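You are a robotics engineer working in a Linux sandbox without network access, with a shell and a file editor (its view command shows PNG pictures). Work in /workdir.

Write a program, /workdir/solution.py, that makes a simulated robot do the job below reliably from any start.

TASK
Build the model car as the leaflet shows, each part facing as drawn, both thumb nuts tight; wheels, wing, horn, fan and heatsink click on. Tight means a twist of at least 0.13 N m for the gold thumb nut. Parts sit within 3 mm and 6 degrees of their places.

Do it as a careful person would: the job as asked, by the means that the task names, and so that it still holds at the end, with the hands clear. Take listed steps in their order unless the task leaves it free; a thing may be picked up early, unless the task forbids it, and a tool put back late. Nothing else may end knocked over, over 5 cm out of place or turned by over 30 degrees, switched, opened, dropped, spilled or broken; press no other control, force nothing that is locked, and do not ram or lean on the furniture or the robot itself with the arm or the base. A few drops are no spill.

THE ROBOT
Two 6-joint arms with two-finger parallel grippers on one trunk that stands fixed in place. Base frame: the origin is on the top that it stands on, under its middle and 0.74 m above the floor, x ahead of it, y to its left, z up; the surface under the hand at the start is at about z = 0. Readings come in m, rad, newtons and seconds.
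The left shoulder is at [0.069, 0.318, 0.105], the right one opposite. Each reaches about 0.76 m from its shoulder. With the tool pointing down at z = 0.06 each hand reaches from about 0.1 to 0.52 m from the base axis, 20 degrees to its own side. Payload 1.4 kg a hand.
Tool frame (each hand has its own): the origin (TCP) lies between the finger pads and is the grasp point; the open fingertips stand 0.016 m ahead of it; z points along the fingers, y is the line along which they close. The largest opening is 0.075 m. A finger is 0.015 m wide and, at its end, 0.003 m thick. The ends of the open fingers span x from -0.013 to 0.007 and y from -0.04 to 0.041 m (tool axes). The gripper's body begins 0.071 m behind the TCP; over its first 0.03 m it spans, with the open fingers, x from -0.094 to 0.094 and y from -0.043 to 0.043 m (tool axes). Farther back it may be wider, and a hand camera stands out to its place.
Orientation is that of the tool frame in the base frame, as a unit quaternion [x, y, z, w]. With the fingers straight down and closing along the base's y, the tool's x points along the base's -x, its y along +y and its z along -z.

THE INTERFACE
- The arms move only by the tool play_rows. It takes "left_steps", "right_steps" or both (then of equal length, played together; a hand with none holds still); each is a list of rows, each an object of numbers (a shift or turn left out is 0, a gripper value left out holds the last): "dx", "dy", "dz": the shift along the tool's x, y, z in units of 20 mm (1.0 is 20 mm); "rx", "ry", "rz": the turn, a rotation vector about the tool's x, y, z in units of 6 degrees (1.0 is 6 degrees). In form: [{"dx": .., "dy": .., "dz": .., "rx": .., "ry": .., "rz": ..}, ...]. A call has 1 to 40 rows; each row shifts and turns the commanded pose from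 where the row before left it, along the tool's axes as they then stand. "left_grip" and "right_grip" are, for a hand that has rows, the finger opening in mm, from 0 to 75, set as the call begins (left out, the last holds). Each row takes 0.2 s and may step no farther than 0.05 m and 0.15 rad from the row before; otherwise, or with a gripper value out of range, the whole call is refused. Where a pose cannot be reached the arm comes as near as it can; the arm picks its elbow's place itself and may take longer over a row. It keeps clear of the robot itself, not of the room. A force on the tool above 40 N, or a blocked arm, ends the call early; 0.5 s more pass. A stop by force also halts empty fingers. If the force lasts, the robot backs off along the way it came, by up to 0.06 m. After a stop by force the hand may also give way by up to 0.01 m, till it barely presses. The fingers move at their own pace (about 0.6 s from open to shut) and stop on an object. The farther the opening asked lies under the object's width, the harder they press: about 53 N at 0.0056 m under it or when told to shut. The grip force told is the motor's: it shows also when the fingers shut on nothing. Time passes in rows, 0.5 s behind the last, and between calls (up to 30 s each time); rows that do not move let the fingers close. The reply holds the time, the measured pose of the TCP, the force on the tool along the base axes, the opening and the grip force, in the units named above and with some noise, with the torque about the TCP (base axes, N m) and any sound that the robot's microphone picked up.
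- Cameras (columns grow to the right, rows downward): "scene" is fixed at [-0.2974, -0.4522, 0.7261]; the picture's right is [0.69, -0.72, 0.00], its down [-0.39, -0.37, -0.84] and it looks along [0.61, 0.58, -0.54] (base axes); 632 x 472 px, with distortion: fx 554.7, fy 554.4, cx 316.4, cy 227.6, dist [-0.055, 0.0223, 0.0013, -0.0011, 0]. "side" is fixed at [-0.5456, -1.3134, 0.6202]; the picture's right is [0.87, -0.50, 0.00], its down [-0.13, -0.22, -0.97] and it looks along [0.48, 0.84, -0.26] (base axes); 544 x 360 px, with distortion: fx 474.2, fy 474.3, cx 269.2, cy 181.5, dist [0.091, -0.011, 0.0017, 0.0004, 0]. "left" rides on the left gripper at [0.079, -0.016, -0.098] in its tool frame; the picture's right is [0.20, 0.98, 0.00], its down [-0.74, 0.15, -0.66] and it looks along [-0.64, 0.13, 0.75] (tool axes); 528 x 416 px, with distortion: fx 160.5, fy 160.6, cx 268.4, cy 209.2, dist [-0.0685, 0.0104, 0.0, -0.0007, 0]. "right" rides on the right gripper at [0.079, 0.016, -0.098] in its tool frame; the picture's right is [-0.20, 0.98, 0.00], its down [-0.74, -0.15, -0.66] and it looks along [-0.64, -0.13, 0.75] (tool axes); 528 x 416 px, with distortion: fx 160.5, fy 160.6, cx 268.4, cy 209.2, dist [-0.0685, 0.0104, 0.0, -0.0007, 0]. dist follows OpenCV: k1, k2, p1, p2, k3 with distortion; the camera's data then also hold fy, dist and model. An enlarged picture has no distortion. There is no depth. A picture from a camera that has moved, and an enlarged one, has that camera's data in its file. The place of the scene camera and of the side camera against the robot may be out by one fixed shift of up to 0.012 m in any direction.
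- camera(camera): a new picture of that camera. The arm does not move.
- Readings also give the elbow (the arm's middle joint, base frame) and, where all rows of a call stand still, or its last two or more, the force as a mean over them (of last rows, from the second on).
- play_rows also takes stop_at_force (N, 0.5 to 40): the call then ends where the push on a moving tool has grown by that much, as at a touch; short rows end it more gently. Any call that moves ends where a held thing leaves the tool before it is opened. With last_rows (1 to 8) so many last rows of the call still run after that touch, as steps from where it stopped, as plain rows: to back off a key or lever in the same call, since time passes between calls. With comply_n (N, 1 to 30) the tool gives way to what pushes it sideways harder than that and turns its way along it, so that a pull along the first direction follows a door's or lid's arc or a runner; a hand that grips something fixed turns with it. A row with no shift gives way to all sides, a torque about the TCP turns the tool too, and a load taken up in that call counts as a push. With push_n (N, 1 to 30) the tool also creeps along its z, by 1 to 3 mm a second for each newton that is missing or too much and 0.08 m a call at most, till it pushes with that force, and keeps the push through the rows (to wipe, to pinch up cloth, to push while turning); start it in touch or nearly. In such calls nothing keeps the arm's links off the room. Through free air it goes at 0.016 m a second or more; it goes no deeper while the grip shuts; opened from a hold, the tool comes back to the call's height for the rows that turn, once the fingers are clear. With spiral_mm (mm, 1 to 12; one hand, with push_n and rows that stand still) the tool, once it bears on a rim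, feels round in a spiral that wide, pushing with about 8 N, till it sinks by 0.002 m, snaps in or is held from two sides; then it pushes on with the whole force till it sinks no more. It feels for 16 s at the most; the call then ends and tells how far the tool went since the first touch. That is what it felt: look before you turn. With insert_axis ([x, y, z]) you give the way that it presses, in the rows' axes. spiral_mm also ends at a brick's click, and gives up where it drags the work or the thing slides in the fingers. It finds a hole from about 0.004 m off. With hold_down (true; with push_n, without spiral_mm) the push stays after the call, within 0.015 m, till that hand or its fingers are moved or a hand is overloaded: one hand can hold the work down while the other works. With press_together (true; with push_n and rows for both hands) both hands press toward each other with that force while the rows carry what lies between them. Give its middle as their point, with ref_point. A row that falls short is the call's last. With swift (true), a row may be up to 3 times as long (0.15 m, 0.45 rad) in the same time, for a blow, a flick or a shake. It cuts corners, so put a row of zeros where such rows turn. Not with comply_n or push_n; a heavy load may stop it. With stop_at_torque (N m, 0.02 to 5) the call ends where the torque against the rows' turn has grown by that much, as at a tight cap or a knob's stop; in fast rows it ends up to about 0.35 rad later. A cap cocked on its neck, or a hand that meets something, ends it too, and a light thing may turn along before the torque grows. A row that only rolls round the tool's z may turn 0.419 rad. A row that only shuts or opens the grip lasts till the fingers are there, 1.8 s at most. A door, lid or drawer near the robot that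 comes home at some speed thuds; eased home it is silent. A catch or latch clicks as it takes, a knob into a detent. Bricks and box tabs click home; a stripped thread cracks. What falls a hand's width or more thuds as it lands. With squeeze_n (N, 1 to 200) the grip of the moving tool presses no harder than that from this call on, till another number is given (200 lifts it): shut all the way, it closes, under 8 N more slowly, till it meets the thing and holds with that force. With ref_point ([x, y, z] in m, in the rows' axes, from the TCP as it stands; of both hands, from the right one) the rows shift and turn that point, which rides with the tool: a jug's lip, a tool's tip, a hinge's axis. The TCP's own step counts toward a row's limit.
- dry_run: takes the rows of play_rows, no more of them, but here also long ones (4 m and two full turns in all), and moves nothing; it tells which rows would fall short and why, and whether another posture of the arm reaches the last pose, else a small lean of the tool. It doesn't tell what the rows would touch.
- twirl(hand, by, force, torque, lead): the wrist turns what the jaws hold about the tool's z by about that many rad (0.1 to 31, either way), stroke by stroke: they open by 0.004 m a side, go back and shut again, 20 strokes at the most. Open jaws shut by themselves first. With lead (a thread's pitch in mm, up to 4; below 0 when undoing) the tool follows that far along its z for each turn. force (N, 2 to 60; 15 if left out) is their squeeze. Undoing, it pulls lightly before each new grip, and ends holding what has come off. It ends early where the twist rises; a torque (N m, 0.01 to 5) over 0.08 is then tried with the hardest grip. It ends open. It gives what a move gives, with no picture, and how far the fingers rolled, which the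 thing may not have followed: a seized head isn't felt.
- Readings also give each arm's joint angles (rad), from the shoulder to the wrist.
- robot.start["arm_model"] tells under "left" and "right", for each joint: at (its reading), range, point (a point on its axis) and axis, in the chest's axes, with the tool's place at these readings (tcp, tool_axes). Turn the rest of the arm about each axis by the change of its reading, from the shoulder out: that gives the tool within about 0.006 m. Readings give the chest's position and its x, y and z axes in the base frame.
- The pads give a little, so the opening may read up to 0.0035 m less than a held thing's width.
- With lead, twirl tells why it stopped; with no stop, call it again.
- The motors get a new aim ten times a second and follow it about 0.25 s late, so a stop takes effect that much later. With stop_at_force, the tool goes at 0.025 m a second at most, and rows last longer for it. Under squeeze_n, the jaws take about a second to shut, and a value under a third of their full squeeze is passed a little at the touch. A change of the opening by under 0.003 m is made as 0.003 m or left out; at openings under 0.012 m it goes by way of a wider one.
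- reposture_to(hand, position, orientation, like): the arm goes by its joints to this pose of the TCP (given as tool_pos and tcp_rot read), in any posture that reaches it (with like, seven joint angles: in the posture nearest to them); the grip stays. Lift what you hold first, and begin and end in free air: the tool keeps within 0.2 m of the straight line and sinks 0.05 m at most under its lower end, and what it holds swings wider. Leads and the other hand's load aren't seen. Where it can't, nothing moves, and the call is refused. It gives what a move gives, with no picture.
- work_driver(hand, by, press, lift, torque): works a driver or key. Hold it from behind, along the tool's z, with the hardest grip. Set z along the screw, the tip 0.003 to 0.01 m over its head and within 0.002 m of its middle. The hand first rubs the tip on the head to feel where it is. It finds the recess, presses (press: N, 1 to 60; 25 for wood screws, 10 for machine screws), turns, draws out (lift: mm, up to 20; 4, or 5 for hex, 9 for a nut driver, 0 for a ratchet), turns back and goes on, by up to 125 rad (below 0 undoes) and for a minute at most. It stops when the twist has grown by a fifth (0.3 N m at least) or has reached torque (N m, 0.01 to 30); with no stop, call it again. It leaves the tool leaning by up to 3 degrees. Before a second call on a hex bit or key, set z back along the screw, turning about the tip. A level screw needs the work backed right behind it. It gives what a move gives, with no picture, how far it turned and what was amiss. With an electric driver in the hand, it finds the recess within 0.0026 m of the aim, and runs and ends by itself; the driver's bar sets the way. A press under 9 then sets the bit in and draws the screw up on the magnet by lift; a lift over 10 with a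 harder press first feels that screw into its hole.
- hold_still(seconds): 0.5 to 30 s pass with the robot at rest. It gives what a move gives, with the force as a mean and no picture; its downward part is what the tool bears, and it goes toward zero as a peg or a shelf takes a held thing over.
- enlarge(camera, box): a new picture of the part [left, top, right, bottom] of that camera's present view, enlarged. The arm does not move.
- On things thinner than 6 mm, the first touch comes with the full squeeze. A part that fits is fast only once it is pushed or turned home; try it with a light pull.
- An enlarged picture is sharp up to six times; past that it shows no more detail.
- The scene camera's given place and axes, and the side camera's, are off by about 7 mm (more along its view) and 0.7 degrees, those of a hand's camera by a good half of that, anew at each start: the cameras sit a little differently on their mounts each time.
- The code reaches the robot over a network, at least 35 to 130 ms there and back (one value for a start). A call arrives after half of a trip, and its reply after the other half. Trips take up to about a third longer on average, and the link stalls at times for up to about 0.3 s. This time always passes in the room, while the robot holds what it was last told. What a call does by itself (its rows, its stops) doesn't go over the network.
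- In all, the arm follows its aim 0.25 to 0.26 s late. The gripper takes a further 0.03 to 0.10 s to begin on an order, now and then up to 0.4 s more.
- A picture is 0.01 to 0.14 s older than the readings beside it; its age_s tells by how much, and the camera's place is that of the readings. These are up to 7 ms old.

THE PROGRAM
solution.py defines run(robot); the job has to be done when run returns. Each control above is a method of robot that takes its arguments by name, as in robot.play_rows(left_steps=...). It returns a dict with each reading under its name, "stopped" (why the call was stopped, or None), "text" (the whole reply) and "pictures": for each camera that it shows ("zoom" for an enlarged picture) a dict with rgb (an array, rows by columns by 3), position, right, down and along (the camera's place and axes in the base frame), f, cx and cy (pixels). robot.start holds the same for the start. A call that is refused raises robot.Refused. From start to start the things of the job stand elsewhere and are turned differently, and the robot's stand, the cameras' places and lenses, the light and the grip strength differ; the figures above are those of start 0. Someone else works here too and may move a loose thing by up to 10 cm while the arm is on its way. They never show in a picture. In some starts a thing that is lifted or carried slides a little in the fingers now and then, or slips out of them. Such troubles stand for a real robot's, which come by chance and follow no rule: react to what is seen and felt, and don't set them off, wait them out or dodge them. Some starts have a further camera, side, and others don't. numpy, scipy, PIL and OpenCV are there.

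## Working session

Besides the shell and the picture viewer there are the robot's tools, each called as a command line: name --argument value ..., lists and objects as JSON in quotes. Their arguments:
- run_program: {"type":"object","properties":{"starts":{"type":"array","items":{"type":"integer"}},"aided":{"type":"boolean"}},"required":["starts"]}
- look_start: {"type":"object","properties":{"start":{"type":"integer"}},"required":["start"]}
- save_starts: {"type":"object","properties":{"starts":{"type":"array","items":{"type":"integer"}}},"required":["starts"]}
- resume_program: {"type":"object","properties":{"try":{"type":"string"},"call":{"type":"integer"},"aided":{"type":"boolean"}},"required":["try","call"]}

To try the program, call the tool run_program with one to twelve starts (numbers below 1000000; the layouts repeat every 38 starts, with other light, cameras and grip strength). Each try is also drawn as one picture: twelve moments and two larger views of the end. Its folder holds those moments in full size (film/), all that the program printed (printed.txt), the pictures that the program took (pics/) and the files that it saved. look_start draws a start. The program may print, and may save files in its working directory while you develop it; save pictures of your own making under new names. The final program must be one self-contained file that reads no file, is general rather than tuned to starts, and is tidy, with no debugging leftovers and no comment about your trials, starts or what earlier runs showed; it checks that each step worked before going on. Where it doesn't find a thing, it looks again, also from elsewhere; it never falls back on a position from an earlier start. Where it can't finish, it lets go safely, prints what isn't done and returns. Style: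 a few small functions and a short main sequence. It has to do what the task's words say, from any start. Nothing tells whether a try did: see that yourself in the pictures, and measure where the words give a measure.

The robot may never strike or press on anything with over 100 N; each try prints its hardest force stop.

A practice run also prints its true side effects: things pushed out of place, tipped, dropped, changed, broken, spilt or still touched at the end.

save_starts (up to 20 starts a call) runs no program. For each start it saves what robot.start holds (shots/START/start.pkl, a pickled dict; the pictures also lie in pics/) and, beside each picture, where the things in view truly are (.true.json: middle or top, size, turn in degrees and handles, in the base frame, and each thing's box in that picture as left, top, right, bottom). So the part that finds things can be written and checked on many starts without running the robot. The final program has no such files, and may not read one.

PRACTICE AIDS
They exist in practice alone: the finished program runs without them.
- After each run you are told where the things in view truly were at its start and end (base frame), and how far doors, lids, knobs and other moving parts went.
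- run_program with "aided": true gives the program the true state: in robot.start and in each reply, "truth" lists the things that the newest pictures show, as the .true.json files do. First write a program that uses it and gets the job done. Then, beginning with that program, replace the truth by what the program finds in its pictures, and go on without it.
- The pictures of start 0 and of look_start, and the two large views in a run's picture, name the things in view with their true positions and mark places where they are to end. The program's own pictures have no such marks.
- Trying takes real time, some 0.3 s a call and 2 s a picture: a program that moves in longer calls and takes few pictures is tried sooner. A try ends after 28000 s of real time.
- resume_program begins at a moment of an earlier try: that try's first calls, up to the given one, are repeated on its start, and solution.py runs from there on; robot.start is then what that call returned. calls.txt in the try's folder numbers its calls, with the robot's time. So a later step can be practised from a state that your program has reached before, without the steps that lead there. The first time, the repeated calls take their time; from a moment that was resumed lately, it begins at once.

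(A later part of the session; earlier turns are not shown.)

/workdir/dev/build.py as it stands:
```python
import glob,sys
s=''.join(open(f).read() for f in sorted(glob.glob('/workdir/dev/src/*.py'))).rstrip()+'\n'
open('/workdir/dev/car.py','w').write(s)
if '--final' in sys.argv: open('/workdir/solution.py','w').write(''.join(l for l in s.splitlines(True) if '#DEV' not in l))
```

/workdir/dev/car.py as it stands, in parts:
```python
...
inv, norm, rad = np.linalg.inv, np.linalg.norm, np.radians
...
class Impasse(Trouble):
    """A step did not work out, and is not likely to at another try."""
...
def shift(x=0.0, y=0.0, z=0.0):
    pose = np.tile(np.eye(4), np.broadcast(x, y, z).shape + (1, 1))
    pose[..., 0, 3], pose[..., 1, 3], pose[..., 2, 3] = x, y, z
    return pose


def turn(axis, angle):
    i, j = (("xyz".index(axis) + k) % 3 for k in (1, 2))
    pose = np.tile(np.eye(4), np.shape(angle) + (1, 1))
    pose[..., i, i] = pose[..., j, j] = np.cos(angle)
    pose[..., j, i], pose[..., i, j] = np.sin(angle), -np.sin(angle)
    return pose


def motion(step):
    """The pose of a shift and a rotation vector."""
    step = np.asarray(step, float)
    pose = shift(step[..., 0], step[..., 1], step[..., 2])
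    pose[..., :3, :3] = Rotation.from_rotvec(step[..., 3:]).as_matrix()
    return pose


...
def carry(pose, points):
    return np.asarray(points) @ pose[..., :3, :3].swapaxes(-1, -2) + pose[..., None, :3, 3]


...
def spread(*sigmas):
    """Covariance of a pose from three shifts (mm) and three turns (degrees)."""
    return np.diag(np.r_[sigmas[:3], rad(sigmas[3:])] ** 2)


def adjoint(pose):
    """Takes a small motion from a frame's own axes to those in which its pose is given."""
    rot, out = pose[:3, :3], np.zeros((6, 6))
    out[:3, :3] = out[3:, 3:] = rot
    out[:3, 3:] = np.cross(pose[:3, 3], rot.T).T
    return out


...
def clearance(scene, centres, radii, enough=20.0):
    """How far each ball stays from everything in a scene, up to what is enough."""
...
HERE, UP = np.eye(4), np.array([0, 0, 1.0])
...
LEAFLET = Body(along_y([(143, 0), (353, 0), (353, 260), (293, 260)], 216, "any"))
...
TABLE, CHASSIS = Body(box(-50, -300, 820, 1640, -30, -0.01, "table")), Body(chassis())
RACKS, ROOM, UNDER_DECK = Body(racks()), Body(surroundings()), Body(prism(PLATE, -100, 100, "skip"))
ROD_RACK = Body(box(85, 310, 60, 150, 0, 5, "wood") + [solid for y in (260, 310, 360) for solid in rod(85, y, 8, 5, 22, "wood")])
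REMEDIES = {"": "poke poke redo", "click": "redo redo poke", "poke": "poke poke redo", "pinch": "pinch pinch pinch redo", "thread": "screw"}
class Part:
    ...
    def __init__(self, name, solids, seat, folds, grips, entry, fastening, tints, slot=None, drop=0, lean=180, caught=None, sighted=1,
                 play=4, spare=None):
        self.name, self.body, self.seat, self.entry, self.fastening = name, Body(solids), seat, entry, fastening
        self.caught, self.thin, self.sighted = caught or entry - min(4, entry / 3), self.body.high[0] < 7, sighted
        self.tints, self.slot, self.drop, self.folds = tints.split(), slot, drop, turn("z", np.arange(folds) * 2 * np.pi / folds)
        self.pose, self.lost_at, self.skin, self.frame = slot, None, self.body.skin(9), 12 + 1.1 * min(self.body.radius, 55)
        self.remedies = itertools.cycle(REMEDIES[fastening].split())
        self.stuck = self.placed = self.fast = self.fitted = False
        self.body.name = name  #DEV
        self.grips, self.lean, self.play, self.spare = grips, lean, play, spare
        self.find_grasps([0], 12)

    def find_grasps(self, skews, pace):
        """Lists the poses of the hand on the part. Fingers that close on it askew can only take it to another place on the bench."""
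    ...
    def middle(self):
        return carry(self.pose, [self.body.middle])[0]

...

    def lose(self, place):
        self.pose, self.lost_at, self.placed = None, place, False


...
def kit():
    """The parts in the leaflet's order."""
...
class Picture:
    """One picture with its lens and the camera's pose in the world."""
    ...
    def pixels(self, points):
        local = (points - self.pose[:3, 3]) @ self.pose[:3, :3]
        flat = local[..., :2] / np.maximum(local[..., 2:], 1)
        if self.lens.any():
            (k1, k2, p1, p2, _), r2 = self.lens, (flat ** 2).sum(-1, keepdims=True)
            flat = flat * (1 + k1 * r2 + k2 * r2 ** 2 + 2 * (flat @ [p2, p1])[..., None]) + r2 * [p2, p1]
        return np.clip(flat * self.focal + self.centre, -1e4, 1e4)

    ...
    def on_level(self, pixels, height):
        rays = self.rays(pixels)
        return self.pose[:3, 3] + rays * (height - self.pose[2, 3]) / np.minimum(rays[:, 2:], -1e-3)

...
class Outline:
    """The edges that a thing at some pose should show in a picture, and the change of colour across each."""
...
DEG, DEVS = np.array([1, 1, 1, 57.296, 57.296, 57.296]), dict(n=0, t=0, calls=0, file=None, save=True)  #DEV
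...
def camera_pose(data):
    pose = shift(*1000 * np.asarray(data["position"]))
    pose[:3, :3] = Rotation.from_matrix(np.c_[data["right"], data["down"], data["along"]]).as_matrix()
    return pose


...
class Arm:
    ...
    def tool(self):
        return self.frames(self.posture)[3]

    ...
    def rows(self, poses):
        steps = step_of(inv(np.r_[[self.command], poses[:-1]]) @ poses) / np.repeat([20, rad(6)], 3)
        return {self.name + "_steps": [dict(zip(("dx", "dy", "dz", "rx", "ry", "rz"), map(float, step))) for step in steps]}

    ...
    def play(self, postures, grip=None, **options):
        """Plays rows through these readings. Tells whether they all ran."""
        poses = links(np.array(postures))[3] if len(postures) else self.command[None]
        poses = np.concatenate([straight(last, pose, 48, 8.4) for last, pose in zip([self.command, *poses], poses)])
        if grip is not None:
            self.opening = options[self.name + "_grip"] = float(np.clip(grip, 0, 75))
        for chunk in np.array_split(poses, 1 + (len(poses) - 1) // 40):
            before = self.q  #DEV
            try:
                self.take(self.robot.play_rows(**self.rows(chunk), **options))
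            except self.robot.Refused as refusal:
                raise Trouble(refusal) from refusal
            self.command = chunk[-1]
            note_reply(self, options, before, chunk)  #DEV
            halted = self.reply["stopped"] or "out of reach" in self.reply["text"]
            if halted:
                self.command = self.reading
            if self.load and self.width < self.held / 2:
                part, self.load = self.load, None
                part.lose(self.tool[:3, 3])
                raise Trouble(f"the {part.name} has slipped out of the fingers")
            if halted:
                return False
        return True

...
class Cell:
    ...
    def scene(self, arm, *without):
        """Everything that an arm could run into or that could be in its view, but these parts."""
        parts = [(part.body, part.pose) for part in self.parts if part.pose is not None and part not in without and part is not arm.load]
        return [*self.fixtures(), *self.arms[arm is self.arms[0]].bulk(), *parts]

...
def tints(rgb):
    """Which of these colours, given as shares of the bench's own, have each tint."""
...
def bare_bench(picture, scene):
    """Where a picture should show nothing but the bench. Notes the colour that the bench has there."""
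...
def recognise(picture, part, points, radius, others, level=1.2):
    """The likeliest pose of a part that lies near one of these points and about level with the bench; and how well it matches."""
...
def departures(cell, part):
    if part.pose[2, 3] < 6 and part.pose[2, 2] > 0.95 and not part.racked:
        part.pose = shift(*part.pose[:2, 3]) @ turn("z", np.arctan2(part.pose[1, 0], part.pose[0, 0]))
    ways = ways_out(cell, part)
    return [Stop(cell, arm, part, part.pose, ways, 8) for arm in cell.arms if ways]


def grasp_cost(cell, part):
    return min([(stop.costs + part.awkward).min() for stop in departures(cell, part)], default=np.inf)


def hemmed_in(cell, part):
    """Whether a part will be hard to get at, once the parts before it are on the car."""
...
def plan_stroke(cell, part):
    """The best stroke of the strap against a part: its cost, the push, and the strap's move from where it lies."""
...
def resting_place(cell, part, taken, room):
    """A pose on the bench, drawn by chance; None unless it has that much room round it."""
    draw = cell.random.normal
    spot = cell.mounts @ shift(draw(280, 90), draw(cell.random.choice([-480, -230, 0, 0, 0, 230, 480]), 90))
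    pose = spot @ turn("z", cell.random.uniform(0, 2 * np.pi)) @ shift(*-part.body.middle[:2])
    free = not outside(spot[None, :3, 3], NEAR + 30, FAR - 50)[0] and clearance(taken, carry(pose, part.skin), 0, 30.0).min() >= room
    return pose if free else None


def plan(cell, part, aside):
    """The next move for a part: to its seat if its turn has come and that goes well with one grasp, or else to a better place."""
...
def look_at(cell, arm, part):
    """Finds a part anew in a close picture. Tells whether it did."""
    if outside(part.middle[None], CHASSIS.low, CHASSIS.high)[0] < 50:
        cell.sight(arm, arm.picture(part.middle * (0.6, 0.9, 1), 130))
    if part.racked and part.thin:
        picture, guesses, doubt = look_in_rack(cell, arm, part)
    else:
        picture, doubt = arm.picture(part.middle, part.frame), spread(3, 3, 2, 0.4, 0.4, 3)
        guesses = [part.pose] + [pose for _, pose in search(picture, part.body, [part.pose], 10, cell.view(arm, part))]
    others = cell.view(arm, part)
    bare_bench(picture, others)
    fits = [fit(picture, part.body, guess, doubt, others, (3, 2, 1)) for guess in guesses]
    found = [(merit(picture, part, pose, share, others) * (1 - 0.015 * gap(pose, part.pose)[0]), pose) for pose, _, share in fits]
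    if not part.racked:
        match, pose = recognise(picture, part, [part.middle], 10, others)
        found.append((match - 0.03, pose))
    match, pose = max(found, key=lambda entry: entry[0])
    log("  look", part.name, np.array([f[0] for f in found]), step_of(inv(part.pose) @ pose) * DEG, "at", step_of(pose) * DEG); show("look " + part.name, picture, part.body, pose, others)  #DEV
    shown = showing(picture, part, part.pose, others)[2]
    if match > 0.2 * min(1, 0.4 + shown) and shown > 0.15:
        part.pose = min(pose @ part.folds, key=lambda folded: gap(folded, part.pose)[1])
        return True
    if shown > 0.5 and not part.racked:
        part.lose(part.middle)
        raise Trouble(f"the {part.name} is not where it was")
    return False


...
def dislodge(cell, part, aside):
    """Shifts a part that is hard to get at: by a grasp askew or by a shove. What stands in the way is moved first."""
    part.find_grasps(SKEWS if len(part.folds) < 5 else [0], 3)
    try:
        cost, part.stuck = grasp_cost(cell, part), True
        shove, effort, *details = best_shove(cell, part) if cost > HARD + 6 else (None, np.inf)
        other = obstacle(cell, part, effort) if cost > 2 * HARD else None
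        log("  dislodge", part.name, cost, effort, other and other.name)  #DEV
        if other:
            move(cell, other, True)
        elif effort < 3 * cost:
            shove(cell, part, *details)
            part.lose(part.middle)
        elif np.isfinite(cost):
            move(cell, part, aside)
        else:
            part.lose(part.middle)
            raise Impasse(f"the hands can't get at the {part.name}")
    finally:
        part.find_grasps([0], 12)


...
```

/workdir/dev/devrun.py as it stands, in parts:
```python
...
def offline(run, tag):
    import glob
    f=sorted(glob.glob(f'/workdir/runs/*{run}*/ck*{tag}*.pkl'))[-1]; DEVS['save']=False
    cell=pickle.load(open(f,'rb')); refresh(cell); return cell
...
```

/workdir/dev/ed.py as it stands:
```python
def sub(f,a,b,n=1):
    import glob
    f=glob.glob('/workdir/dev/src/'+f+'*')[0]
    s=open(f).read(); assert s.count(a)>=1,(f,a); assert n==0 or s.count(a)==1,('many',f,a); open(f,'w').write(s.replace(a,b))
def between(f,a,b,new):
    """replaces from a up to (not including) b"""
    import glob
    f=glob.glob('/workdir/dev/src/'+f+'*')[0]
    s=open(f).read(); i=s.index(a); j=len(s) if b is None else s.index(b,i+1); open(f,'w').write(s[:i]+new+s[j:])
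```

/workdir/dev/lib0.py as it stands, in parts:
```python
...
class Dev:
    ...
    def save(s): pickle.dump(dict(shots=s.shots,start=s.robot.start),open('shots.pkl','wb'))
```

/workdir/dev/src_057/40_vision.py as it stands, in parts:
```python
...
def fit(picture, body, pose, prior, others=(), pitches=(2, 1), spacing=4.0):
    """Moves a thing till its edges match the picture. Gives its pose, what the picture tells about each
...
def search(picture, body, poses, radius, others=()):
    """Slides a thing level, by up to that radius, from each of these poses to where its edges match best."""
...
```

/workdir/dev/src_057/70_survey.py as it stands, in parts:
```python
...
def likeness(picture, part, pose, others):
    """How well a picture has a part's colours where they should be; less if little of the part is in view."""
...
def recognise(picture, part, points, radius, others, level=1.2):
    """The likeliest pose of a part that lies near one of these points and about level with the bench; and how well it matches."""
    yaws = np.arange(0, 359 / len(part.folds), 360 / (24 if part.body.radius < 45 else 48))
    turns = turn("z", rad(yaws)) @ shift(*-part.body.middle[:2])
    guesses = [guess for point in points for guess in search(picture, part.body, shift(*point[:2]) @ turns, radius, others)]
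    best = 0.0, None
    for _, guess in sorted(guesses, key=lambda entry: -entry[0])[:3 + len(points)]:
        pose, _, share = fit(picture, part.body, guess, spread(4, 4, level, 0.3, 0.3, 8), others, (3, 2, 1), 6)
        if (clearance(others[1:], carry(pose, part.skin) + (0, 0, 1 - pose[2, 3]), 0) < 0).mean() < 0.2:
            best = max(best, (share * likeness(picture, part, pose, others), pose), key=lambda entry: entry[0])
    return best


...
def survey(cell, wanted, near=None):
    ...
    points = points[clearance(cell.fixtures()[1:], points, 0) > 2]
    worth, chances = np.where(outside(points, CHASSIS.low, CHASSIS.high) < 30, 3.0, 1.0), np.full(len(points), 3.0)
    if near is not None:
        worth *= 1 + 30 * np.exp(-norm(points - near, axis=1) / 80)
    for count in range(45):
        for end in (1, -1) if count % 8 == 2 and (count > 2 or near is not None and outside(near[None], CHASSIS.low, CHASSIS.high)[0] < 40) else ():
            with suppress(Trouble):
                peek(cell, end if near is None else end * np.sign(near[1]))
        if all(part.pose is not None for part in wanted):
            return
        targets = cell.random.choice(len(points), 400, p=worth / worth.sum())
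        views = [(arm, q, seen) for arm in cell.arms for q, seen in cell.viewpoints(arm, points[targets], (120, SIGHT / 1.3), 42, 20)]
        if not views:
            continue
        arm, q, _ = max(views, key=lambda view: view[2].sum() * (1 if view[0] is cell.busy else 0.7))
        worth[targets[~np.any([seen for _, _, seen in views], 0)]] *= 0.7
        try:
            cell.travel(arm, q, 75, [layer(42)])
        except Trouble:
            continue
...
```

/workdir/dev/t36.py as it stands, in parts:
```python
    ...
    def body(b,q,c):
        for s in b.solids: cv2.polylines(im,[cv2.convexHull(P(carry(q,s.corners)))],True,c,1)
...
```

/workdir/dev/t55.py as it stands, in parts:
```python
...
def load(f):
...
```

View /workdir/runs/057_start304/film.png

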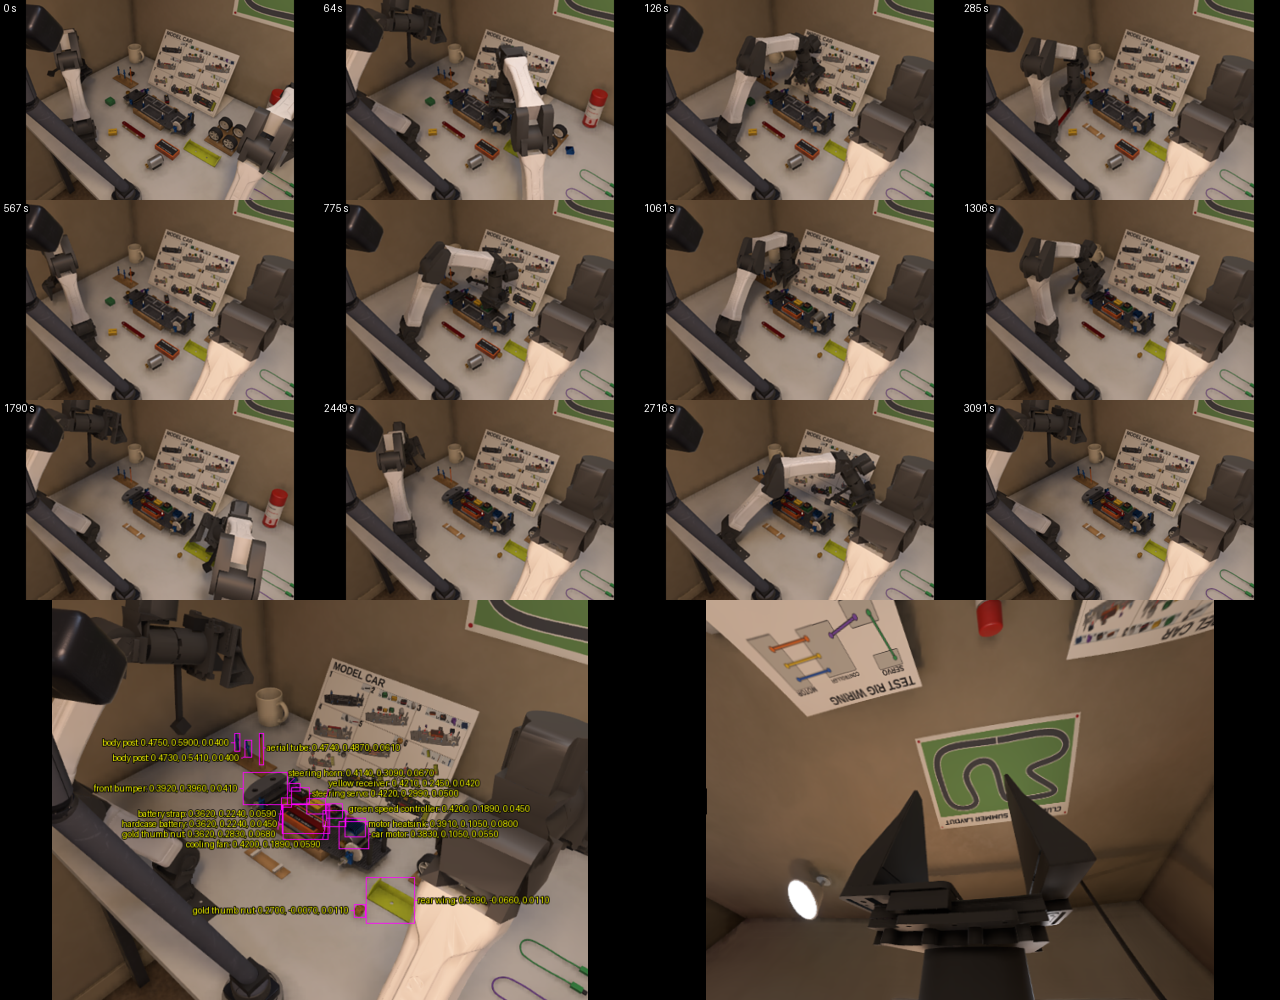

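```bash
cd /workdir/dev; export OMP_NUM_THREADS=1; sed -n '/^def search/,$p' src/40_vision.py; sed -n '/^def showing/,/^def recognise/p' src/70_survey.py; grep -n "\.lose(" src/*.py | cut -c1-150; python3 - <<'E'
from ed import *
sub('30','''    def lose(self, place):
        self.pose, self.lost_at, self.placed = None, place, False
''','''    def lose(self, place, alarm=1):
        self.pose, self.lost_at, self.placed, self.alarm = None, place, False, self.alarm + alarm

    def sides(self):
        """The poses in which the part may have toppled over the origin, once it has been dropped or missed more than once."""
        tips = [turn("x", np.pi / 2) @ turn("z", rad(side)) for side in range(0, 360 // len(self.folds), 90) if self.alarm > 1]
        return [shift(*-carry(tip, [self.body.middle])[0, :2], -carry(tip, self.body.corners)[:, 2].min()) @ tip for tip in tips]
''')
sub('30','''self.remedies = itertools.cycle(REMEDIES[fastening].split())''','''self.remedies, self.alarm = itertools.cycle(REMEDIES[fastening].split()), 0''')
sub('50','part.lose(self.tool[:3, 3])','part.lose(self.tool[:3, 3], 2)')
sub('90','''            shove(cell, part, *details)
            part.lose(part.middle)''','''            shove(cell, part, *details)
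            part.lose(part.middle, 0)''')
sub('90','''            part.lose(part.middle)
            raise Impasse(''','''            part.lose(part.middle, 0)
            raise Impasse(''')
sub('70','''    yaws = np.arange(0, 359 / len(part.folds), 360 / (24 if part.body.radius < 45 else 48))
    turns = turn("z", rad(yaws)) @ shift(*-part.body.middle[:2])
    guesses = [guess for point in points for guess in search(picture, part.body, shift(*point[:2]) @ turns, radius, others)]
    best = 0.0, None
    for _, guess in sorted(guesses, key=lambda entry: -entry[0])[:3 + len(points)]:
        pose, _, share = fit(picture, part.body, guess, spread(4, 4, level, 0.3, 0.3, 8), others, (3, 2, 1), 6)
        if (clearance(others[1:], carry(pose, part.skin) + (0, 0, 1 - pose[2, 3]), 0) < 0).mean() < 0.2:
            best = max(best, (share * likeness(picture, part, pose, others), pose), key=lambda entry: entry[0])
    return best
''','''    rests, best = [(shift(*-part.body.middle[:2]), len(part.folds), spread(4, 4, level, 0.3, 0.3, 8), 1)], (0.0, None)
    rests += [(side, 1, adjoint(inv(side)) @ spread(4, 4, level, 2, 2, 8) @ adjoint(inv(side)).T, 0.8) for side in part.sides()]
    for rest, folds, doubt, chance in rests:
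        turns = turn("z", rad(np.arange(0, 359 / folds, 360 / (24 if part.body.radius < 45 else 48)))) @ rest
        guesses = [guess for point in points for guess in search(picture, part.body, shift(*point[:2]) @ turns, radius, others)]
        for _, guess in sorted(guesses, key=lambda entry: -entry[0])[:3 + len(points)]:
            pose, _, share = fit(picture, part.body, guess, doubt, others, (3, 2, 1), 6)
            if (clearance(others[1:], carry(pose, part.skin) + (0, 0, 1 + rest[2, 3] - pose[2, 3]), 0) < 0).mean() < 0.2:
                best = max(best, (chance * share * likeness(picture, part, pose, others), pose), key=lambda entry: entry[0])
    return best
''')
sub('70','''        if all(part.pose is not None for part in wanted):
            return
        targets''','''        if all(part.pose is not None for part in wanted):
            return
        wanted[0].alarm += 2 * (count == 8 and near is not None)
        targets''')
E
python3 build.py; ls ../runs/057_start304/pics | sort -n | grep png | tail -150 | tr '\n' ' '; ls t3*.py t4*.py t5*.py | tr '\n' ' '; grep -l "extra" t*.py | tail -2
```

```text
def search(picture, body, poses, radius, others=()):
    """Slides a thing level, by up to that radius, from each of these poses to where its edges match best."""
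    eye, middle = picture.pose[:3, 3], body.middle
    ray = carry(poses[0], [middle])[0] - eye
    scale = picture.focal[0] / max(ray @ picture.pose[:3, 2], 0.6 * norm(ray))
    pitch = np.clip(scale * max(radius / 12, np.median(body.high - body.low) / 25), 1, 24)
    tones = cv2.resize(logarithm(picture.tones(0.7 * pitch)), None, fx=1 / pitch, fy=1 / pitch, interpolation=cv2.INTER_AREA)
    slopes = np.pad(np.gradient(2 * tones, axis=(1, 0)), ((0, 0), (16, 16), (16, 16), (0, 0)))
    half = min(14, int(radius * scale / pitch) + 1)
    steps = np.array(list(itertools.product(range(-half, half + 1), repeat=2)))
    found = []
    for pose in poses:
        outline = Outline(picture, body, pose, others, 2.5 * pitch)
        if len(outline.local) >= 12:
            u, v = ((outline.pixels[:, None] + 0.5) // pitch + steps + 16).astype(int).transpose(2, 0, 1)
            slope = slopes[0, v, u] * outline.normals[:, :1, None] + slopes[1, v, u] * outline.normals[:, 1:, None]
            scores = np.average(clearness(outline.strength(slope)), 0, outline.counts)
            point = carry(pose, [middle])
            there = picture.on_level(picture.pixels(point) + pitch * steps[scores.argmax()], point[0, 2])
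            found.append((scores.max(), shift(*(there - point)[0]) @ pose))
    return sorted(found, key=lambda entry: -entry[0])


def showing(picture, part, pose, others):
    """Points of a picture at which a part should show, its paint at each, and what share of the part they are."""
    corners = picture.pixels(carry(pose, part.body.corners))
    grid = np.stack(np.meshgrid(*np.linspace(corners.min(0), corners.max(0), 36).T), -1).reshape(-1, 2)
    eye, rays = picture.pose[:3, 3], picture.rays(grid)
    reach, paints, _ = cast([(part.body, pose)], eye, rays)
    shown = picture.inside(grid) & (reach < cast(others, eye, rays)[0])
    return grid[shown], paints[shown], shown.sum() / max(1, np.isfinite(reach).sum())


def likeness(picture, part, pose, others):
    """How well a picture has a part's colours where they should be; less if little of the part is in view."""
    pixels, paints, share = showing(picture, part, pose, others)
    if len(pixels) < 20:
        return 0.0
    masks = tints(sample(picture.rgb, pixels[None])[0] / picture.white)
    proper = {paint: masks[TINTS[paint]][paints == paint] for paint in TINTS if (paints == paint).sum() > 8}
    least = min((hits.mean() / 0.38 for hits in proper.values() if len(hits) > 0.015 * len(paints)), default=1)
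    if "rotor" in proper and pose[2, 3] < 10 and clearance([(UNDER_DECK, HERE)], pose[None, :3, 3], 0)[0] < 0:
        least = 0.42  # in the deck's shade the rotor doesn't show, and everything looks black
    plain = np.concatenate([hits for paint, hits in proper.items() if paint != "rotor"] + [[0.5]])
    return plain.mean() ** 2 * min(1, least) * min(1, 0.4 + share)


def merit(picture, part, pose, share, others):
    """How well a part matches a picture by the share of its edges and, less so for the sake of glare, by its colours."""
    return share * (0.35 + 0.65 * likeness(picture, part, pose, others))


def recognise(picture, part, points, radius, others, level=1.2):
src/50_arm.py:207:                part.lose(self.tool[:3, 3])
src/90_handle.py:40:        part.lose(part.middle)
src/90_handle.py:150:            part.lose(part.middle)
src/90_handle.py:238:        part.lose(part.middle)
src/90_handle.py:644:            part.lose(part.middle)
src/90_handle.py:648:            part.lose(part.middle)
src/90_handle.py:670:        part.lose(part.middle)
1775_zoom.png 1778_left.png 1781_zoom.png 1784_zoom.png 1787_left.png 1790_left.png 1791_zoom.png 1794_left.png 1795_zoom.png 1798_left.png 1799_zoom.png 1800_zoom.png 1803_left.png 1808_right.png 1813_left.png 1814_zoom.png 1817_left.png 1818_zoom.png 1821_zoom.png 1824_zoom.png 1827_left.png 1830_left.png 1831_zoom.png 1832_zoom.png 1835_left.png 1836_zoom.png 1837_zoom.png 1838_zoom.png 1841_left.png 1842_zoom.png 1847_right.png 1852_left.png 1855_left.png 1859_left.png 1862_zoom.png 1865_zoom.png 1870_right.png 1875_left.png 1879_left.png 1880_zoom.png 1883_left.png 1884_zoom.png 1887_left.png 1888_zoom.png 1891_left.png 1892_zoom.png 1893_zoom.png 1896_left.png 1899_left.png 1900_zoom.png 1901_zoom.png 1904_zoom.png 1907_zoom.png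 1910_left.png 1913_left.png 1916_left.png 1919_left.png 1920_zoom.png 1923_left.png 1924_zoom.png 1928_left.png 1931_left.png 1934_left.png 1935_zoom.png 1940_right.png 1941_zoom.png 1944_right.png 1947_right.png 1950_right.png 1955_left.png 1958_zoom.png 1961_zoom.png 1964_left.png 1965_zoom.png 1966_zoom.png 1969_left.png 1970_zoom.png 1971_zoom.png 1972_zoom.png 1973_zoom.png 1976_left.png 1977_zoom.png 1978_zoom.png 1979_zoom.png 1980_zoom.png 1983_left.png 1984_zoom.png 1985_zoom.png 1988_left.png 1989_zoom.png 1992_left.png 1993_zoom.png 1994_zoom.png 1997_left.png 2000_left.png 2003_zoom.png 2006_zoom.png 2009_left.png 2010_zoom.png 2011_zoom.png 2012_zoom.png 2013_zoom.png 2014_zoom.png 2017_left.png 2022_left.png 2023_zoom.png 2026_left.png 2027_zoom.png 2030_left.png 2033_left.png 2034_zoom.png 2039_right.png 2044_left.png 2047_zoom.png 2050_zoom.png 2055_right.png 2058_right.png 2061_right.png 2066_left.png 2069_left.png 2070_zoom.png 2071_zoom.png 2072_zoom.png 2075_left.png 2076_zoom.png 2077_zoom.png 2080_left.png 2083_left.png 2086_zoom.png 2089_zoom.png 2094_right.png 2098_right.png 2103_left.png 2104_zoom.png 2105_zoom.png 2106_zoom.png 2109_left.png 2112_left.png 2115_left.png 2118_left.png 2121_left.png 2122_zoom.png 2125_zoom.png 2128_zoom.png 2131_left.png 2134_left.png 2135_zoom.png 2136_zoom.png 2139_left.png 2140_zoom.png t3.py t30.py t31.py t32.py t33.py t34.py t35.py t36.py t37.py t38.py t39.py t4.py t40.py t41.py t42.py t43.py t44.py t45.py t46.py t47.py t48.py t49.py t5.py t53.py t54.py t55.py t56.py t57.py t58.py t65.py
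t70.py
```

```bash
cd /workdir/dev; export OMP_NUM_THREADS=1; cat > t61.py <<'E'
import sys,json,glob,time
from devrun import *
from PIL import Image
DEVS['save']=False
d='/workdir/runs/057_start304/pics/'
P=kit(); nut=P[11]; nut.alarm=2
at=np.array([270-390,-7-230,8.]); rows=[]
for f in sorted(glob.glob(d+'*_zoom.json'),key=lambda f:int(f.split('/')[-1].split('_')[0])):
    n=int(f.split('/')[-1].split('_')[0])
    if n<1450: continue
    data=json.load(open(f)); cam=shift(-390,-230)@camera_pose(data); v=carry(inv(cam),[at])[0]
    if v[2]<0 or norm(v[:2])>32: continue
    data['rgb']=np.asarray(Image.open(f[:-4]+'png').convert('RGB')); pic=Picture(data,cam)
    others=[(TABLE,HERE),(CHASSIS,HERE)]; bare_bench(pic,others)
    m=tints(pic.rgb/pic.white)['yellow']; ys,xs=np.nonzero(m)
    if len(xs)<50: continue
    k=np.argsort((xs-264)**2+(ys-208)**2)[:600]; pt=pic.on_level(np.array([[xs[k].mean(),ys[k].mean()]]),8)
    out=[]
    for al in 0,2:
        nut.alarm=al; t=time.time(); match,pose=recognise(pic,nut,pt,14,others); out+=[round(match,2),None if pose is None else pose[:3,2].round(2),round(time.time()-t,1)]
    print(n,round(norm(v)),out); 
    if pose is not None:
        im=pic.rgb.copy()
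        for u in Outline(pic,nut.body,pose,others,4).pixels: im[int(u[1]),int(u[0])]=(0,255,0)
        rows.append(cv2.resize(im,(396,314)))
    if len(rows)>=9: break
Image.fromarray(np.vstack([np.hstack(rows[i:i+3]) for i in range(0,len(rows)-2,3)])).save('/tmp/a.png')
E
cat > t62.py <<'E'
import sys,glob,pickle,random,time
from devrun import *
DEVS['save']=False
P={p.name:p for p in kit()}; B={n:p.body for n,p in P.items()}; B.update(TABLE=TABLE,CHASSIS=CHASSIS,RACKS=RACKS,ROD_RACK=ROD_RACK,ROOM=ROOM,LEAFLET=LEAFLET)
fs=[f for f in glob.glob('/workdir/runs/055_start*/v*_look_*.pkl')]; random.seed(1); random.shuffle(fs); cnt={}
for f in fs:
    name=f.split('_look_')[1][:-4].replace('_',' ')
    if name not in P or P[name].slot is not None or cnt.get(name,0)>=5: continue
    d=pickle.load(open(f,'rb'))
    if d['at'][2,3]>5: continue
    cnt[name]=cnt.get(name,0)+1; part=P[name]
    pic=Picture.__new__(Picture)
    try: pic=Picture(dict(rgb=cv2.imdecode(d['png'],1),f=d['focal'][0],fy=d['focal'][1],cx=d['centre'][0],cy=d['centre'][1]),d['pose'])
    except Exception as e: print(e); break
    others=[(B[b] if isinstance(b,str) else b,q) for b,q in d['extra']]; bare_bench(pic,others); pt=carry(d['at'],[part.body.middle]); out=[]
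    for al in 0,2:
        part.alarm=al; t=time.time(); match,pose=recognise(pic,part,pt,10,others); out+=[round(float(match),2),None if pose is None else round(float(pose[2,2]),1),round(time.time()-t,1)]
    print(name,out,'WRONG' if out[4] is not None and out[4]<0.9 else '',flush=True)
E
(timeout 150 python3 t62.py > /tmp/t62.txt 2>&1 &) ; timeout 150 python3 t61.py; sleep 45; sort /tmp/t62.txt
```

```text
battery [0.33, 1.0, 0.4, 0.33, 1.0, 1.7] 
battery [0.49, 1.0, 0.5, 0.49, 1.0, 1.7] 
bumper [0.11, 1.0, 0.4, 0.15, -0.1, 2.1] WRONG
bumper [0.2, 1.0, 0.5, 0.21, 0.0, 2.4] WRONG
bumper [0.25, 1.0, 0.6, 0.25, 1.0, 2.1] 
bumper [0.42, 1.0, 0.4, 0.42, 1.0, 1.9] 
fan [0.48, 1.0, 0.2, 0.48, 1.0, 0.5] 
fan [0.71, 1.0, 0.3, 0.71, 1.0, 0.7] 
fan [0.74, 1.0, 0.2, 0.74, 1.0, 0.5] 
heatsink [0.19, 1.0, 0.4, 0.19, 1.0, 1.1] 
horn [0.48, 1.0, 0.6, 0.48, 1.0, 2.1] 
horn [0.53, 1.0, 0.5, 0.53, 1.0, 2.2] 
horn [0.57, 1.0, 0.4, 0.57, 1.0, 1.9] 
receiver [0.47, 1.0, 0.3, 0.47, 1.0, 1.1] 
receiver [0.49, 1.0, 0.3, 0.49, 1.0, 1.1] 
receiver [0.59, 1.0, 0.3, 0.59, 1.0, 0.8] 
receiver [0.61, 1.0, 0.2, 0.61, 1.0, 0.8] 
receiver [0.61, 1.0, 0.2, 0.61, 1.0, 0.8] 
servo [0.37, 1.0, 0.3, 0.37, 1.0, 1.7] 
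servo [0.42, 1.0, 0.5, 0.42, 1.0, 2.4] 
servo [0.44, 1.0, 0.4, 0.44, 1.0, 2.2] 
servo [0.6, 1.0, 0.3, 0.6, 1.0, 1.5] 
thumb nut [0.0, None, 0.0, 0.0, None, 0.1] 
thumb nut [0.48, 1.0, 0.0, 0.48, 1.0, 0.3] 
thumb nut [0.48, 1.0, 0.1, 0.48, 1.0, 0.5] 
thumb nut [0.49, 1.0, 0.0, 0.49, 1.0, 0.4] 
thumb nut [0.51, 1.0, 0.0, 0.51, 1.0, 0.3] 
Traceback (most recent call last):
  File "/workdir/dev/t61.py", line 27, in <module>
    Image.fromarray(np.vstack([np.hstack(rows[i:i+3]) for i in range(0,len(rows)-2,3)])).save('/tmp/a.png')
                    ~~~~~~~~~^^^^^^^^^^^^^^^^^^^^^^^^^^^^^^^^^^^^^^^^^^^^^^^^^^^^^^^^^^
    return _nx.concatenate(arrs, 0, dtype=dtype, casting=casting)
           ~~~~~~~~~~~~~~~^^^^^^^^^^^^^^^^^^^^^^^^^^^^^^^^^^^^^^^
ValueError: need at least one array to concatenate
```

View /tmp/a.png

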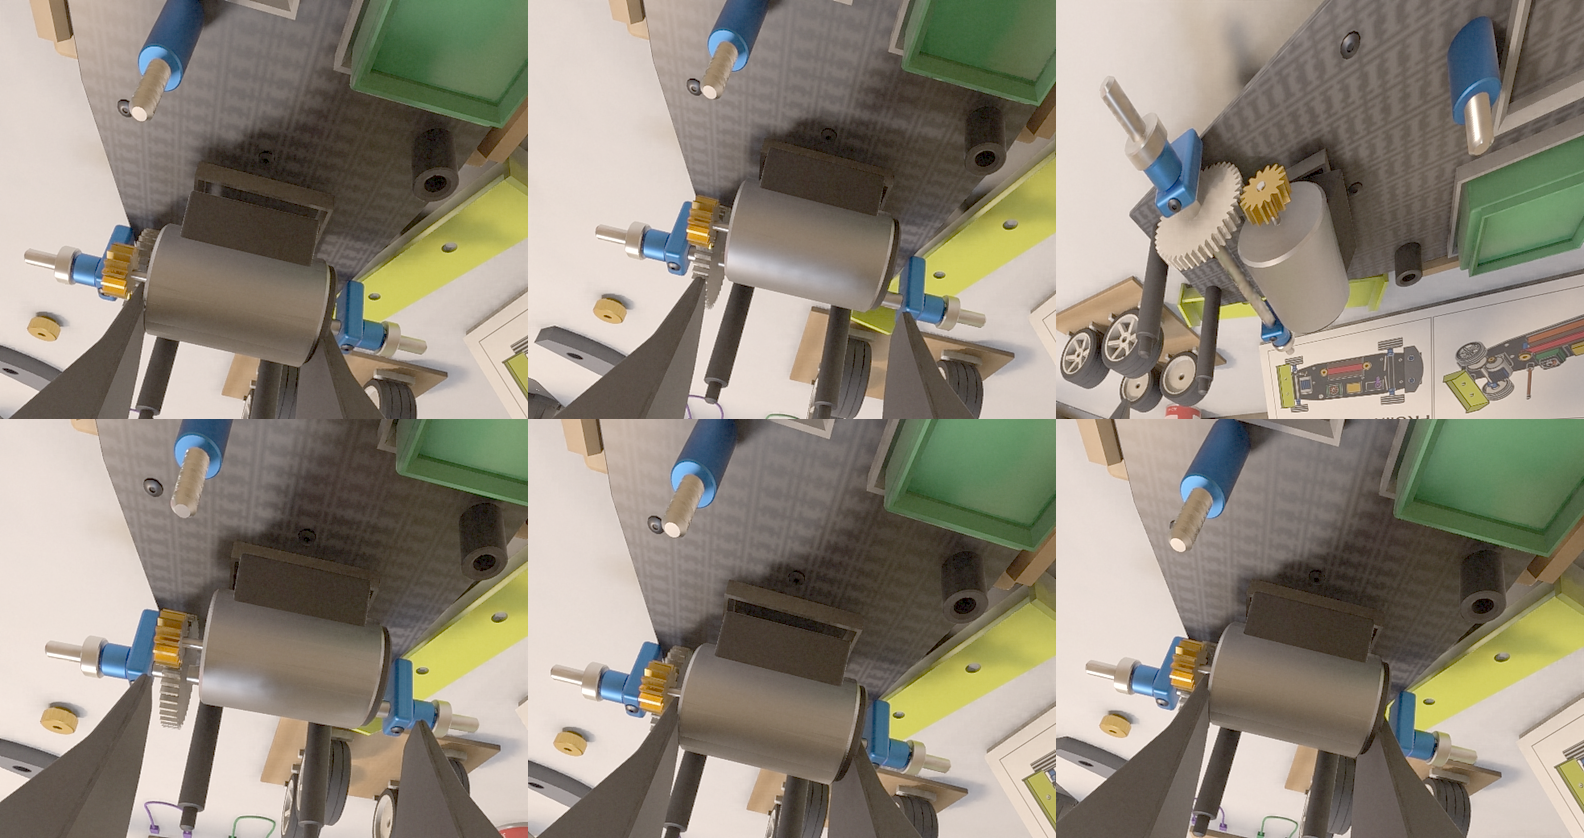

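```bash
cd /workdir/dev; export OMP_NUM_THREADS=1; python3 - <<'E'
from ed import *
sub('30','''        return [shift(*-carry(tip, [self.body.middle])[0, :2], -carry(tip, self.body.corners)[:, 2].min()) @ tip for tip in tips]
''','''        heights = [carry(tip, self.body.corners)[:, 2] for tip in tips]
        return [shift(*-carry(tip, [self.body.middle])[0, :2], -z.min()) @ tip for tip, z in zip(tips, heights) if np.ptp(z) < 2.2 * self.body.high[2]]
''')
s=open('t61.py').read()
s=s.replace("""    if v[2]<0 or norm(v[:2])>32: continue
""","").replace("""pic=Picture(data,cam)
""","""pic=Picture(data,cam)
    if v[2]<0 or norm(pic.pixels(at[None])[0]-(264,208))>190: continue
""").replace("k=np.argsort((xs-264)**2+(ys-208)**2)","u=pic.pixels(at[None])[0]; k=np.argsort((xs-u[0])**2+(ys-u[1])**2)").replace("n<1450","n<1300")
open('t61.py','w').write(s)
E
python3 build.py; rm /tmp/a.png; timeout 150 python3 t61.py
```

```text
1320 179 [np.float64(0.14), array([ 0., -0.,  1.]), 0.1, np.float64(0.3), array([ 0.01, -1.  ,  0.05]), 0.5]
1324 245 [np.float64(0.12), array([0., 0., 1.]), 0.1, np.float64(0.42), array([ 0.07, -1.  ,  0.02]), 0.4]
1372 335 [np.float64(0.27), array([-0.,  0.,  1.]), 0.1, np.float64(0.3), array([-0.89,  0.44,  0.07]), 0.4]
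1385 217 [np.float64(0.2), array([-0., -0.,  1.]), 0.1, np.float64(0.43), array([ 0.  , -1.  ,  0.01]), 0.4]
1442 286 [np.float64(0.22), array([0., 0., 1.]), 0.1, np.float64(0.25), array([-0.19,  0.98,  0.  ]), 0.4]
1447 159 [np.float64(0.14), array([ 0., -0.,  1.]), 0.1, np.float64(0.29), array([ 0.06, -1.  ,  0.05]), 0.5]
1452 192 [np.float64(0.15), array([0., 0., 1.]), 0.1, np.float64(0.21), array([-0.38,  0.92, -0.03]), 0.4]
1456 294 [np.float64(0.28), array([-0., -0.,  1.]), 0.1, np.float64(0.35), array([ 0.08, -1.  ,  0.01]), 0.5]
1470 282 [np.float64(0.2), array([0., 0., 1.]), 0.1, np.float64(0.26), array([-0.03, -1.  , -0.03]), 0.4]
```

View /tmp/a.png

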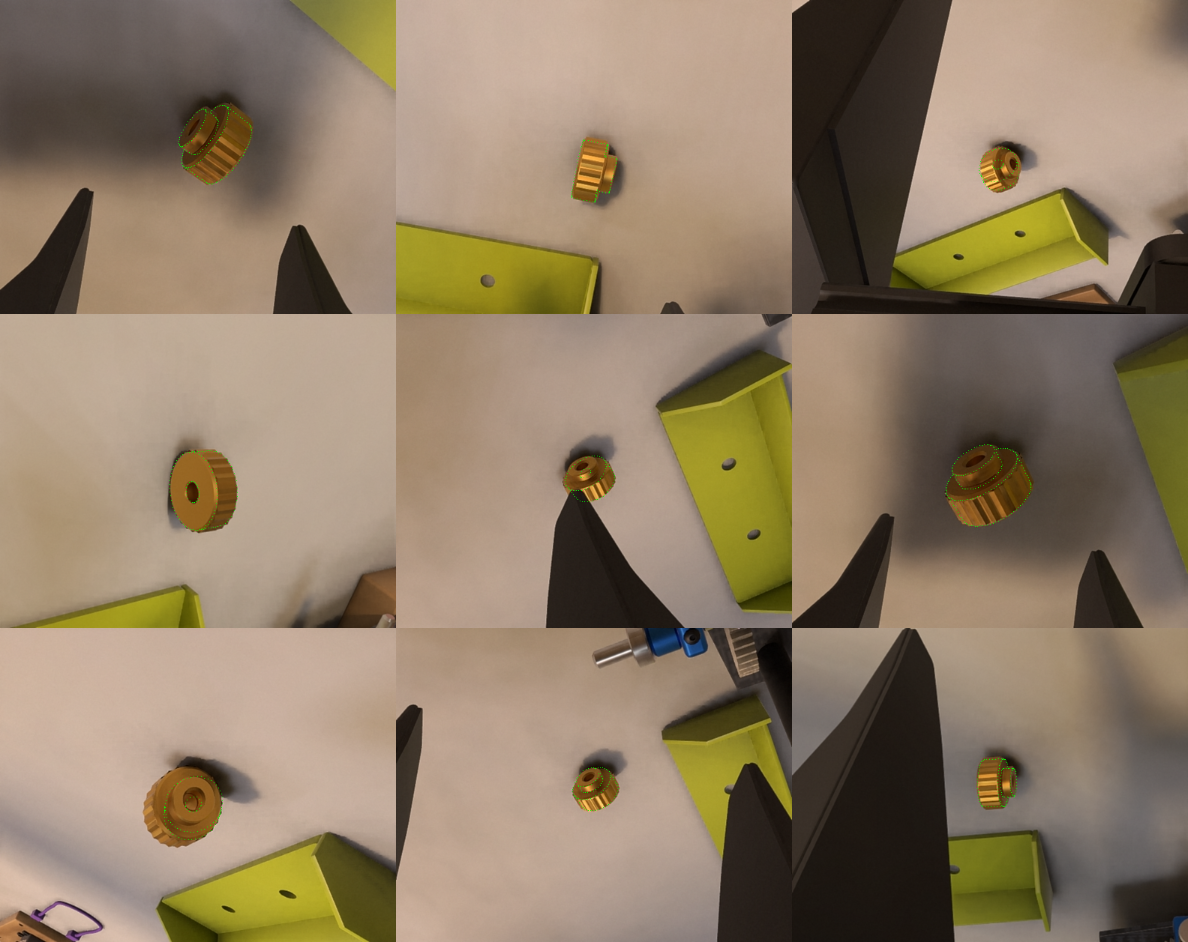

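```bash
cd /workdir/dev; export OMP_NUM_THREADS=1; cat > t63.py <<'E'
import sys,time
from devrun import *
mode=sys.argv[1]
if mode=='strap':
    cell=offline('055_start276','0326_hard_receiver'); s=cell.strap
    s.pose=shift(210-340,421-380,0)@turn('z',rad(4)); print('slot',s.slot[:3,3],s.racked, 'arm',cell.arms[0].base[:3,3])
    print('old grips',grasp_cost(cell,s))
    s.grips=[((0,y,4.2),"x",17) for y in (0,56)]; s.find_grasps([0],12)
    for at in [(-130,41),(-190,60),(-100,250),(-220,-150),(-60,330),(-150,-330)]:
        s.pose=shift(*at,0)@turn('z',rad(4)); print(at,'cost',grasp_cost(cell,s))
    s.pose=shift(-190,60,0)@turn('z',rad(4)); t=time.time(); r=plan_stroke(cell,cell.parts[1]); print('stroke',r[0],time.time()-t)
    t=time.time(); a,b=plan(cell,s,False); print('seat plan',b.seated,(a.pose@a.grasp)[:3,3],time.time()-t)
else:
    cell=offline('055_start303','survey')
    for k in 11,0,1,6,14,7:
        p=cell.parts[k]; keep=p.pose; p.alarm=2
        for side in p.sides()[:2]:
            p.pose=shift(-150,-200)@turn('z',rad(40))@side; t=time.time()
            try: a,b=plan(cell,p,False); print(p.name,'cost',round(grasp_cost(cell,p),1),'seated',b.seated,'tilts',np.degrees(np.arccos(-(a.pose@a.grasp)[2,2])).round(),np.degrees(np.arccos(-(b.pose@b.grasp)[2,2])).round(),round(time.time()-t,1))
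            except Trouble as e: print(p.name,e,round(time.time()-t,1))
        p.pose=keep
    for run in '055_start303','055_start276','055_start302':
        cell=offline(run,'placed_motor'); p=cell.parts[3]; p.placed=False; p.pose=p.seat@shift(0,1,3); t=time.time()
        try: a,b=plan(cell,p,True); print('motor',hemmed_in(cell,p),b.seated,b.pose[:3,3],round(time.time()-t,1))
        except Trouble as e: print('motor',e)
E
(timeout 170 python3 t63.py strap > /tmp/s.txt 2>&1 &); timeout 170 python3 t63.py other 2>&1 | grep -v "direct\| plan " | cut -c1-200; sleep 5; cut -c1-260 /tmp/s.txt
```

```text
thumb nut no grasp takes the thumb nut to its seat 9.5
servo no grasp takes the servo to its seat 5.5
servo no grasp takes the servo to its seat 4.0
receiver no grasp takes the receiver to its seat 4.9
receiver no grasp takes the receiver to its seat 7.0
horn no grasp takes the horn to its seat 3.7
horn no grasp takes the horn to its seat 5.2
body post no grasp takes the body post to its seat 34.2
heatsink no grasp takes the heatsink to its seat 6.0
heatsink no grasp takes the heatsink to its seat 4.7
motor False False [-221.25   18.67    0.  ] 0.3
motor False False [ -78.03 -414.05    0.  ] 0.2
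motor False False [ -84.95 -403.6     0.  ] 0.4
slot [-145.    0.   10.] False arm [-317.86 -118.6   105.1 ]
old grips inf
(-130, 41) cost 10.01246685016789
(-190, 60) cost 5.782722061253352
(-100, 250) cost 5.826136359817168
(-220, -150) cost 12.731760980866422
(-60, 330) cost 12.538459941912164
(-150, -330) cost inf
[0 t0 c3]   stroke receiver left 92.22 push [-20.   -34.64   0.  ] entry [0. 0. 0.] grasp [ 0.  58.2 17.2] axis [ 0. -0.  1.] hand [0.5  0.87 0.  ]
stroke 92.21853525248532 1.7901811599731445
[0 t0 c4]   direct strap 6.21 ideal 0.39 [5.78  inf]
[0 t0 c4]   plan strap left total 6.21 seat way [ 0.  0. 38.] width 17.0 tilt 0.0 skew 0.0 cost 6.21
seat plan True [-190.15   62.19   17.2 ] 0.26956748962402344
```

```bash
cd /workdir/dev; export OMP_NUM_THREADS=1; python3 - <<'E'
from ed import *
sub('80','''    """A pose on the bench, drawn by chance; None unless it has that much room round it."""
    draw = cell.random.normal
''','''    """A pose on the bench, drawn by chance; None unless it has that much room round it. A toppled part is only set up so
    far that it rights itself."""
    draw = cell.random.normal
''')
sub('80','''@ shift(*-part.body.middle[:2])
    free = ''','''@ shift(*-part.body.middle[:2])
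    if part.pose[2, 2] < 0.5 and part.sides() and not part.thin:
        pose = pose @ motion(np.r_[0, 0, 0, rad(20) * np.cross(part.pose[2, :3], UP)])
        pose[2, 3] -= carry(pose, part.body.corners)[:, 2].min()
    free = ''')
sub('80','if part.pose[2, 3] < 6 and part.pose[2, 2] > 0.95 and not part.racked:','if part.pose[2, 3] < 9 and part.pose[2, 2] > 0.9 and not part.racked:')
s=open('t63.py').read()
s=s.replace("p.pose=shift(-150,-200)@turn('z',rad(40))@side; t=time.time()","p.pose=keep if keep is not None else None; p.pose=HERE; spot=next(x for x in (resting_place(cell,p,cell.scene(cell.arms[0],p)[1:],29) for _ in range(999)) if x is not None); p.pose=spot@side; t=time.time(); print(p.name,spot[:2,3],'grasp cost',round(grasp_cost(cell,p),1))")
s=s.replace("for run in '055_start303','055_start276','055_start302':","for run in ():").replace("for k in 11,0,1,6,14,7:","for k in eval(sys.argv[2]):").replace("for side in p.sides()[:2]:","for side in (p.sides()*2)[:2]:")
open('t63.py','w').write(s)
E
python3 build.py; (timeout 100 python3 t63.py other 14,3 > /tmp/s.txt 2>&1 &); timeout 100 python3 t63.py other 11,11,0,1,6,7 2>&1 | grep -v "direct\| plan " | cut -c1-200; cut -c1-200 /tmp/s.txt| grep -v "direct\| plan "
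```

```text
thumb nut [-178.52  110.09] grasp cost 3.9
thumb nut cost 3.9 seated False tilts 30.0 41.0 0.9
thumb nut [-106.71 -278.91] grasp cost 3.9
thumb nut cost 3.9 seated False tilts 42.0 28.0 0.6
thumb nut [-28.34 405.67] grasp cost 3.3
thumb nut cost 3.3 seated False tilts 42.0 28.0 0.4
thumb nut [ 212.24 -467.32] grasp cost 9.1
thumb nut no grasp takes the thumb nut to its seat 4.8
servo [-101.93  272.76] grasp cost 1.8
servo cost 1.8 seated False tilts 30.0 40.0 0.4
servo [ -46.62 -271.34] grasp cost 6.4
servo no grasp takes the servo to its seat 3.3
receiver [-148.95  190.7 ] grasp cost 3.3
receiver cost 3.3 seated False tilts 42.0 28.0 0.8
receiver [-245.27  184.99] grasp cost 5.6
receiver no grasp takes the receiver to its seat 4.1
horn [-161.33  459.26] grasp cost inf
horn no grasp takes the horn to its seat 1.4
horn [-261.69  324.62] grasp cost inf
horn no grasp takes the horn to its seat 1.5
heatsink [-263.45  -28.85] grasp cost 2.8
heatsink cost 2.8 seated False tilts 42.0 28.0 0.5
heatsink [-169.59 -357.51] grasp cost 3.6
heatsink cost 3.6 seated False tilts 30.0 40.0 0.3
body post [-178.52  110.09] grasp cost 5.6
body post cost 5.6 seated True tilts 42.0 48.0 1.1
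body post [-97.67  31.74] grasp cost 5.6
body post cost 5.6 seated True tilts 42.0 48.0 1.3
motor [-272.99    2.07] grasp cost inf
motor no grasp takes the motor to its seat 6.2
motor [-226.15   22.71] grasp cost 1.4
motor cost 1.4 seated False tilts 42.0 28.0 0.4
```

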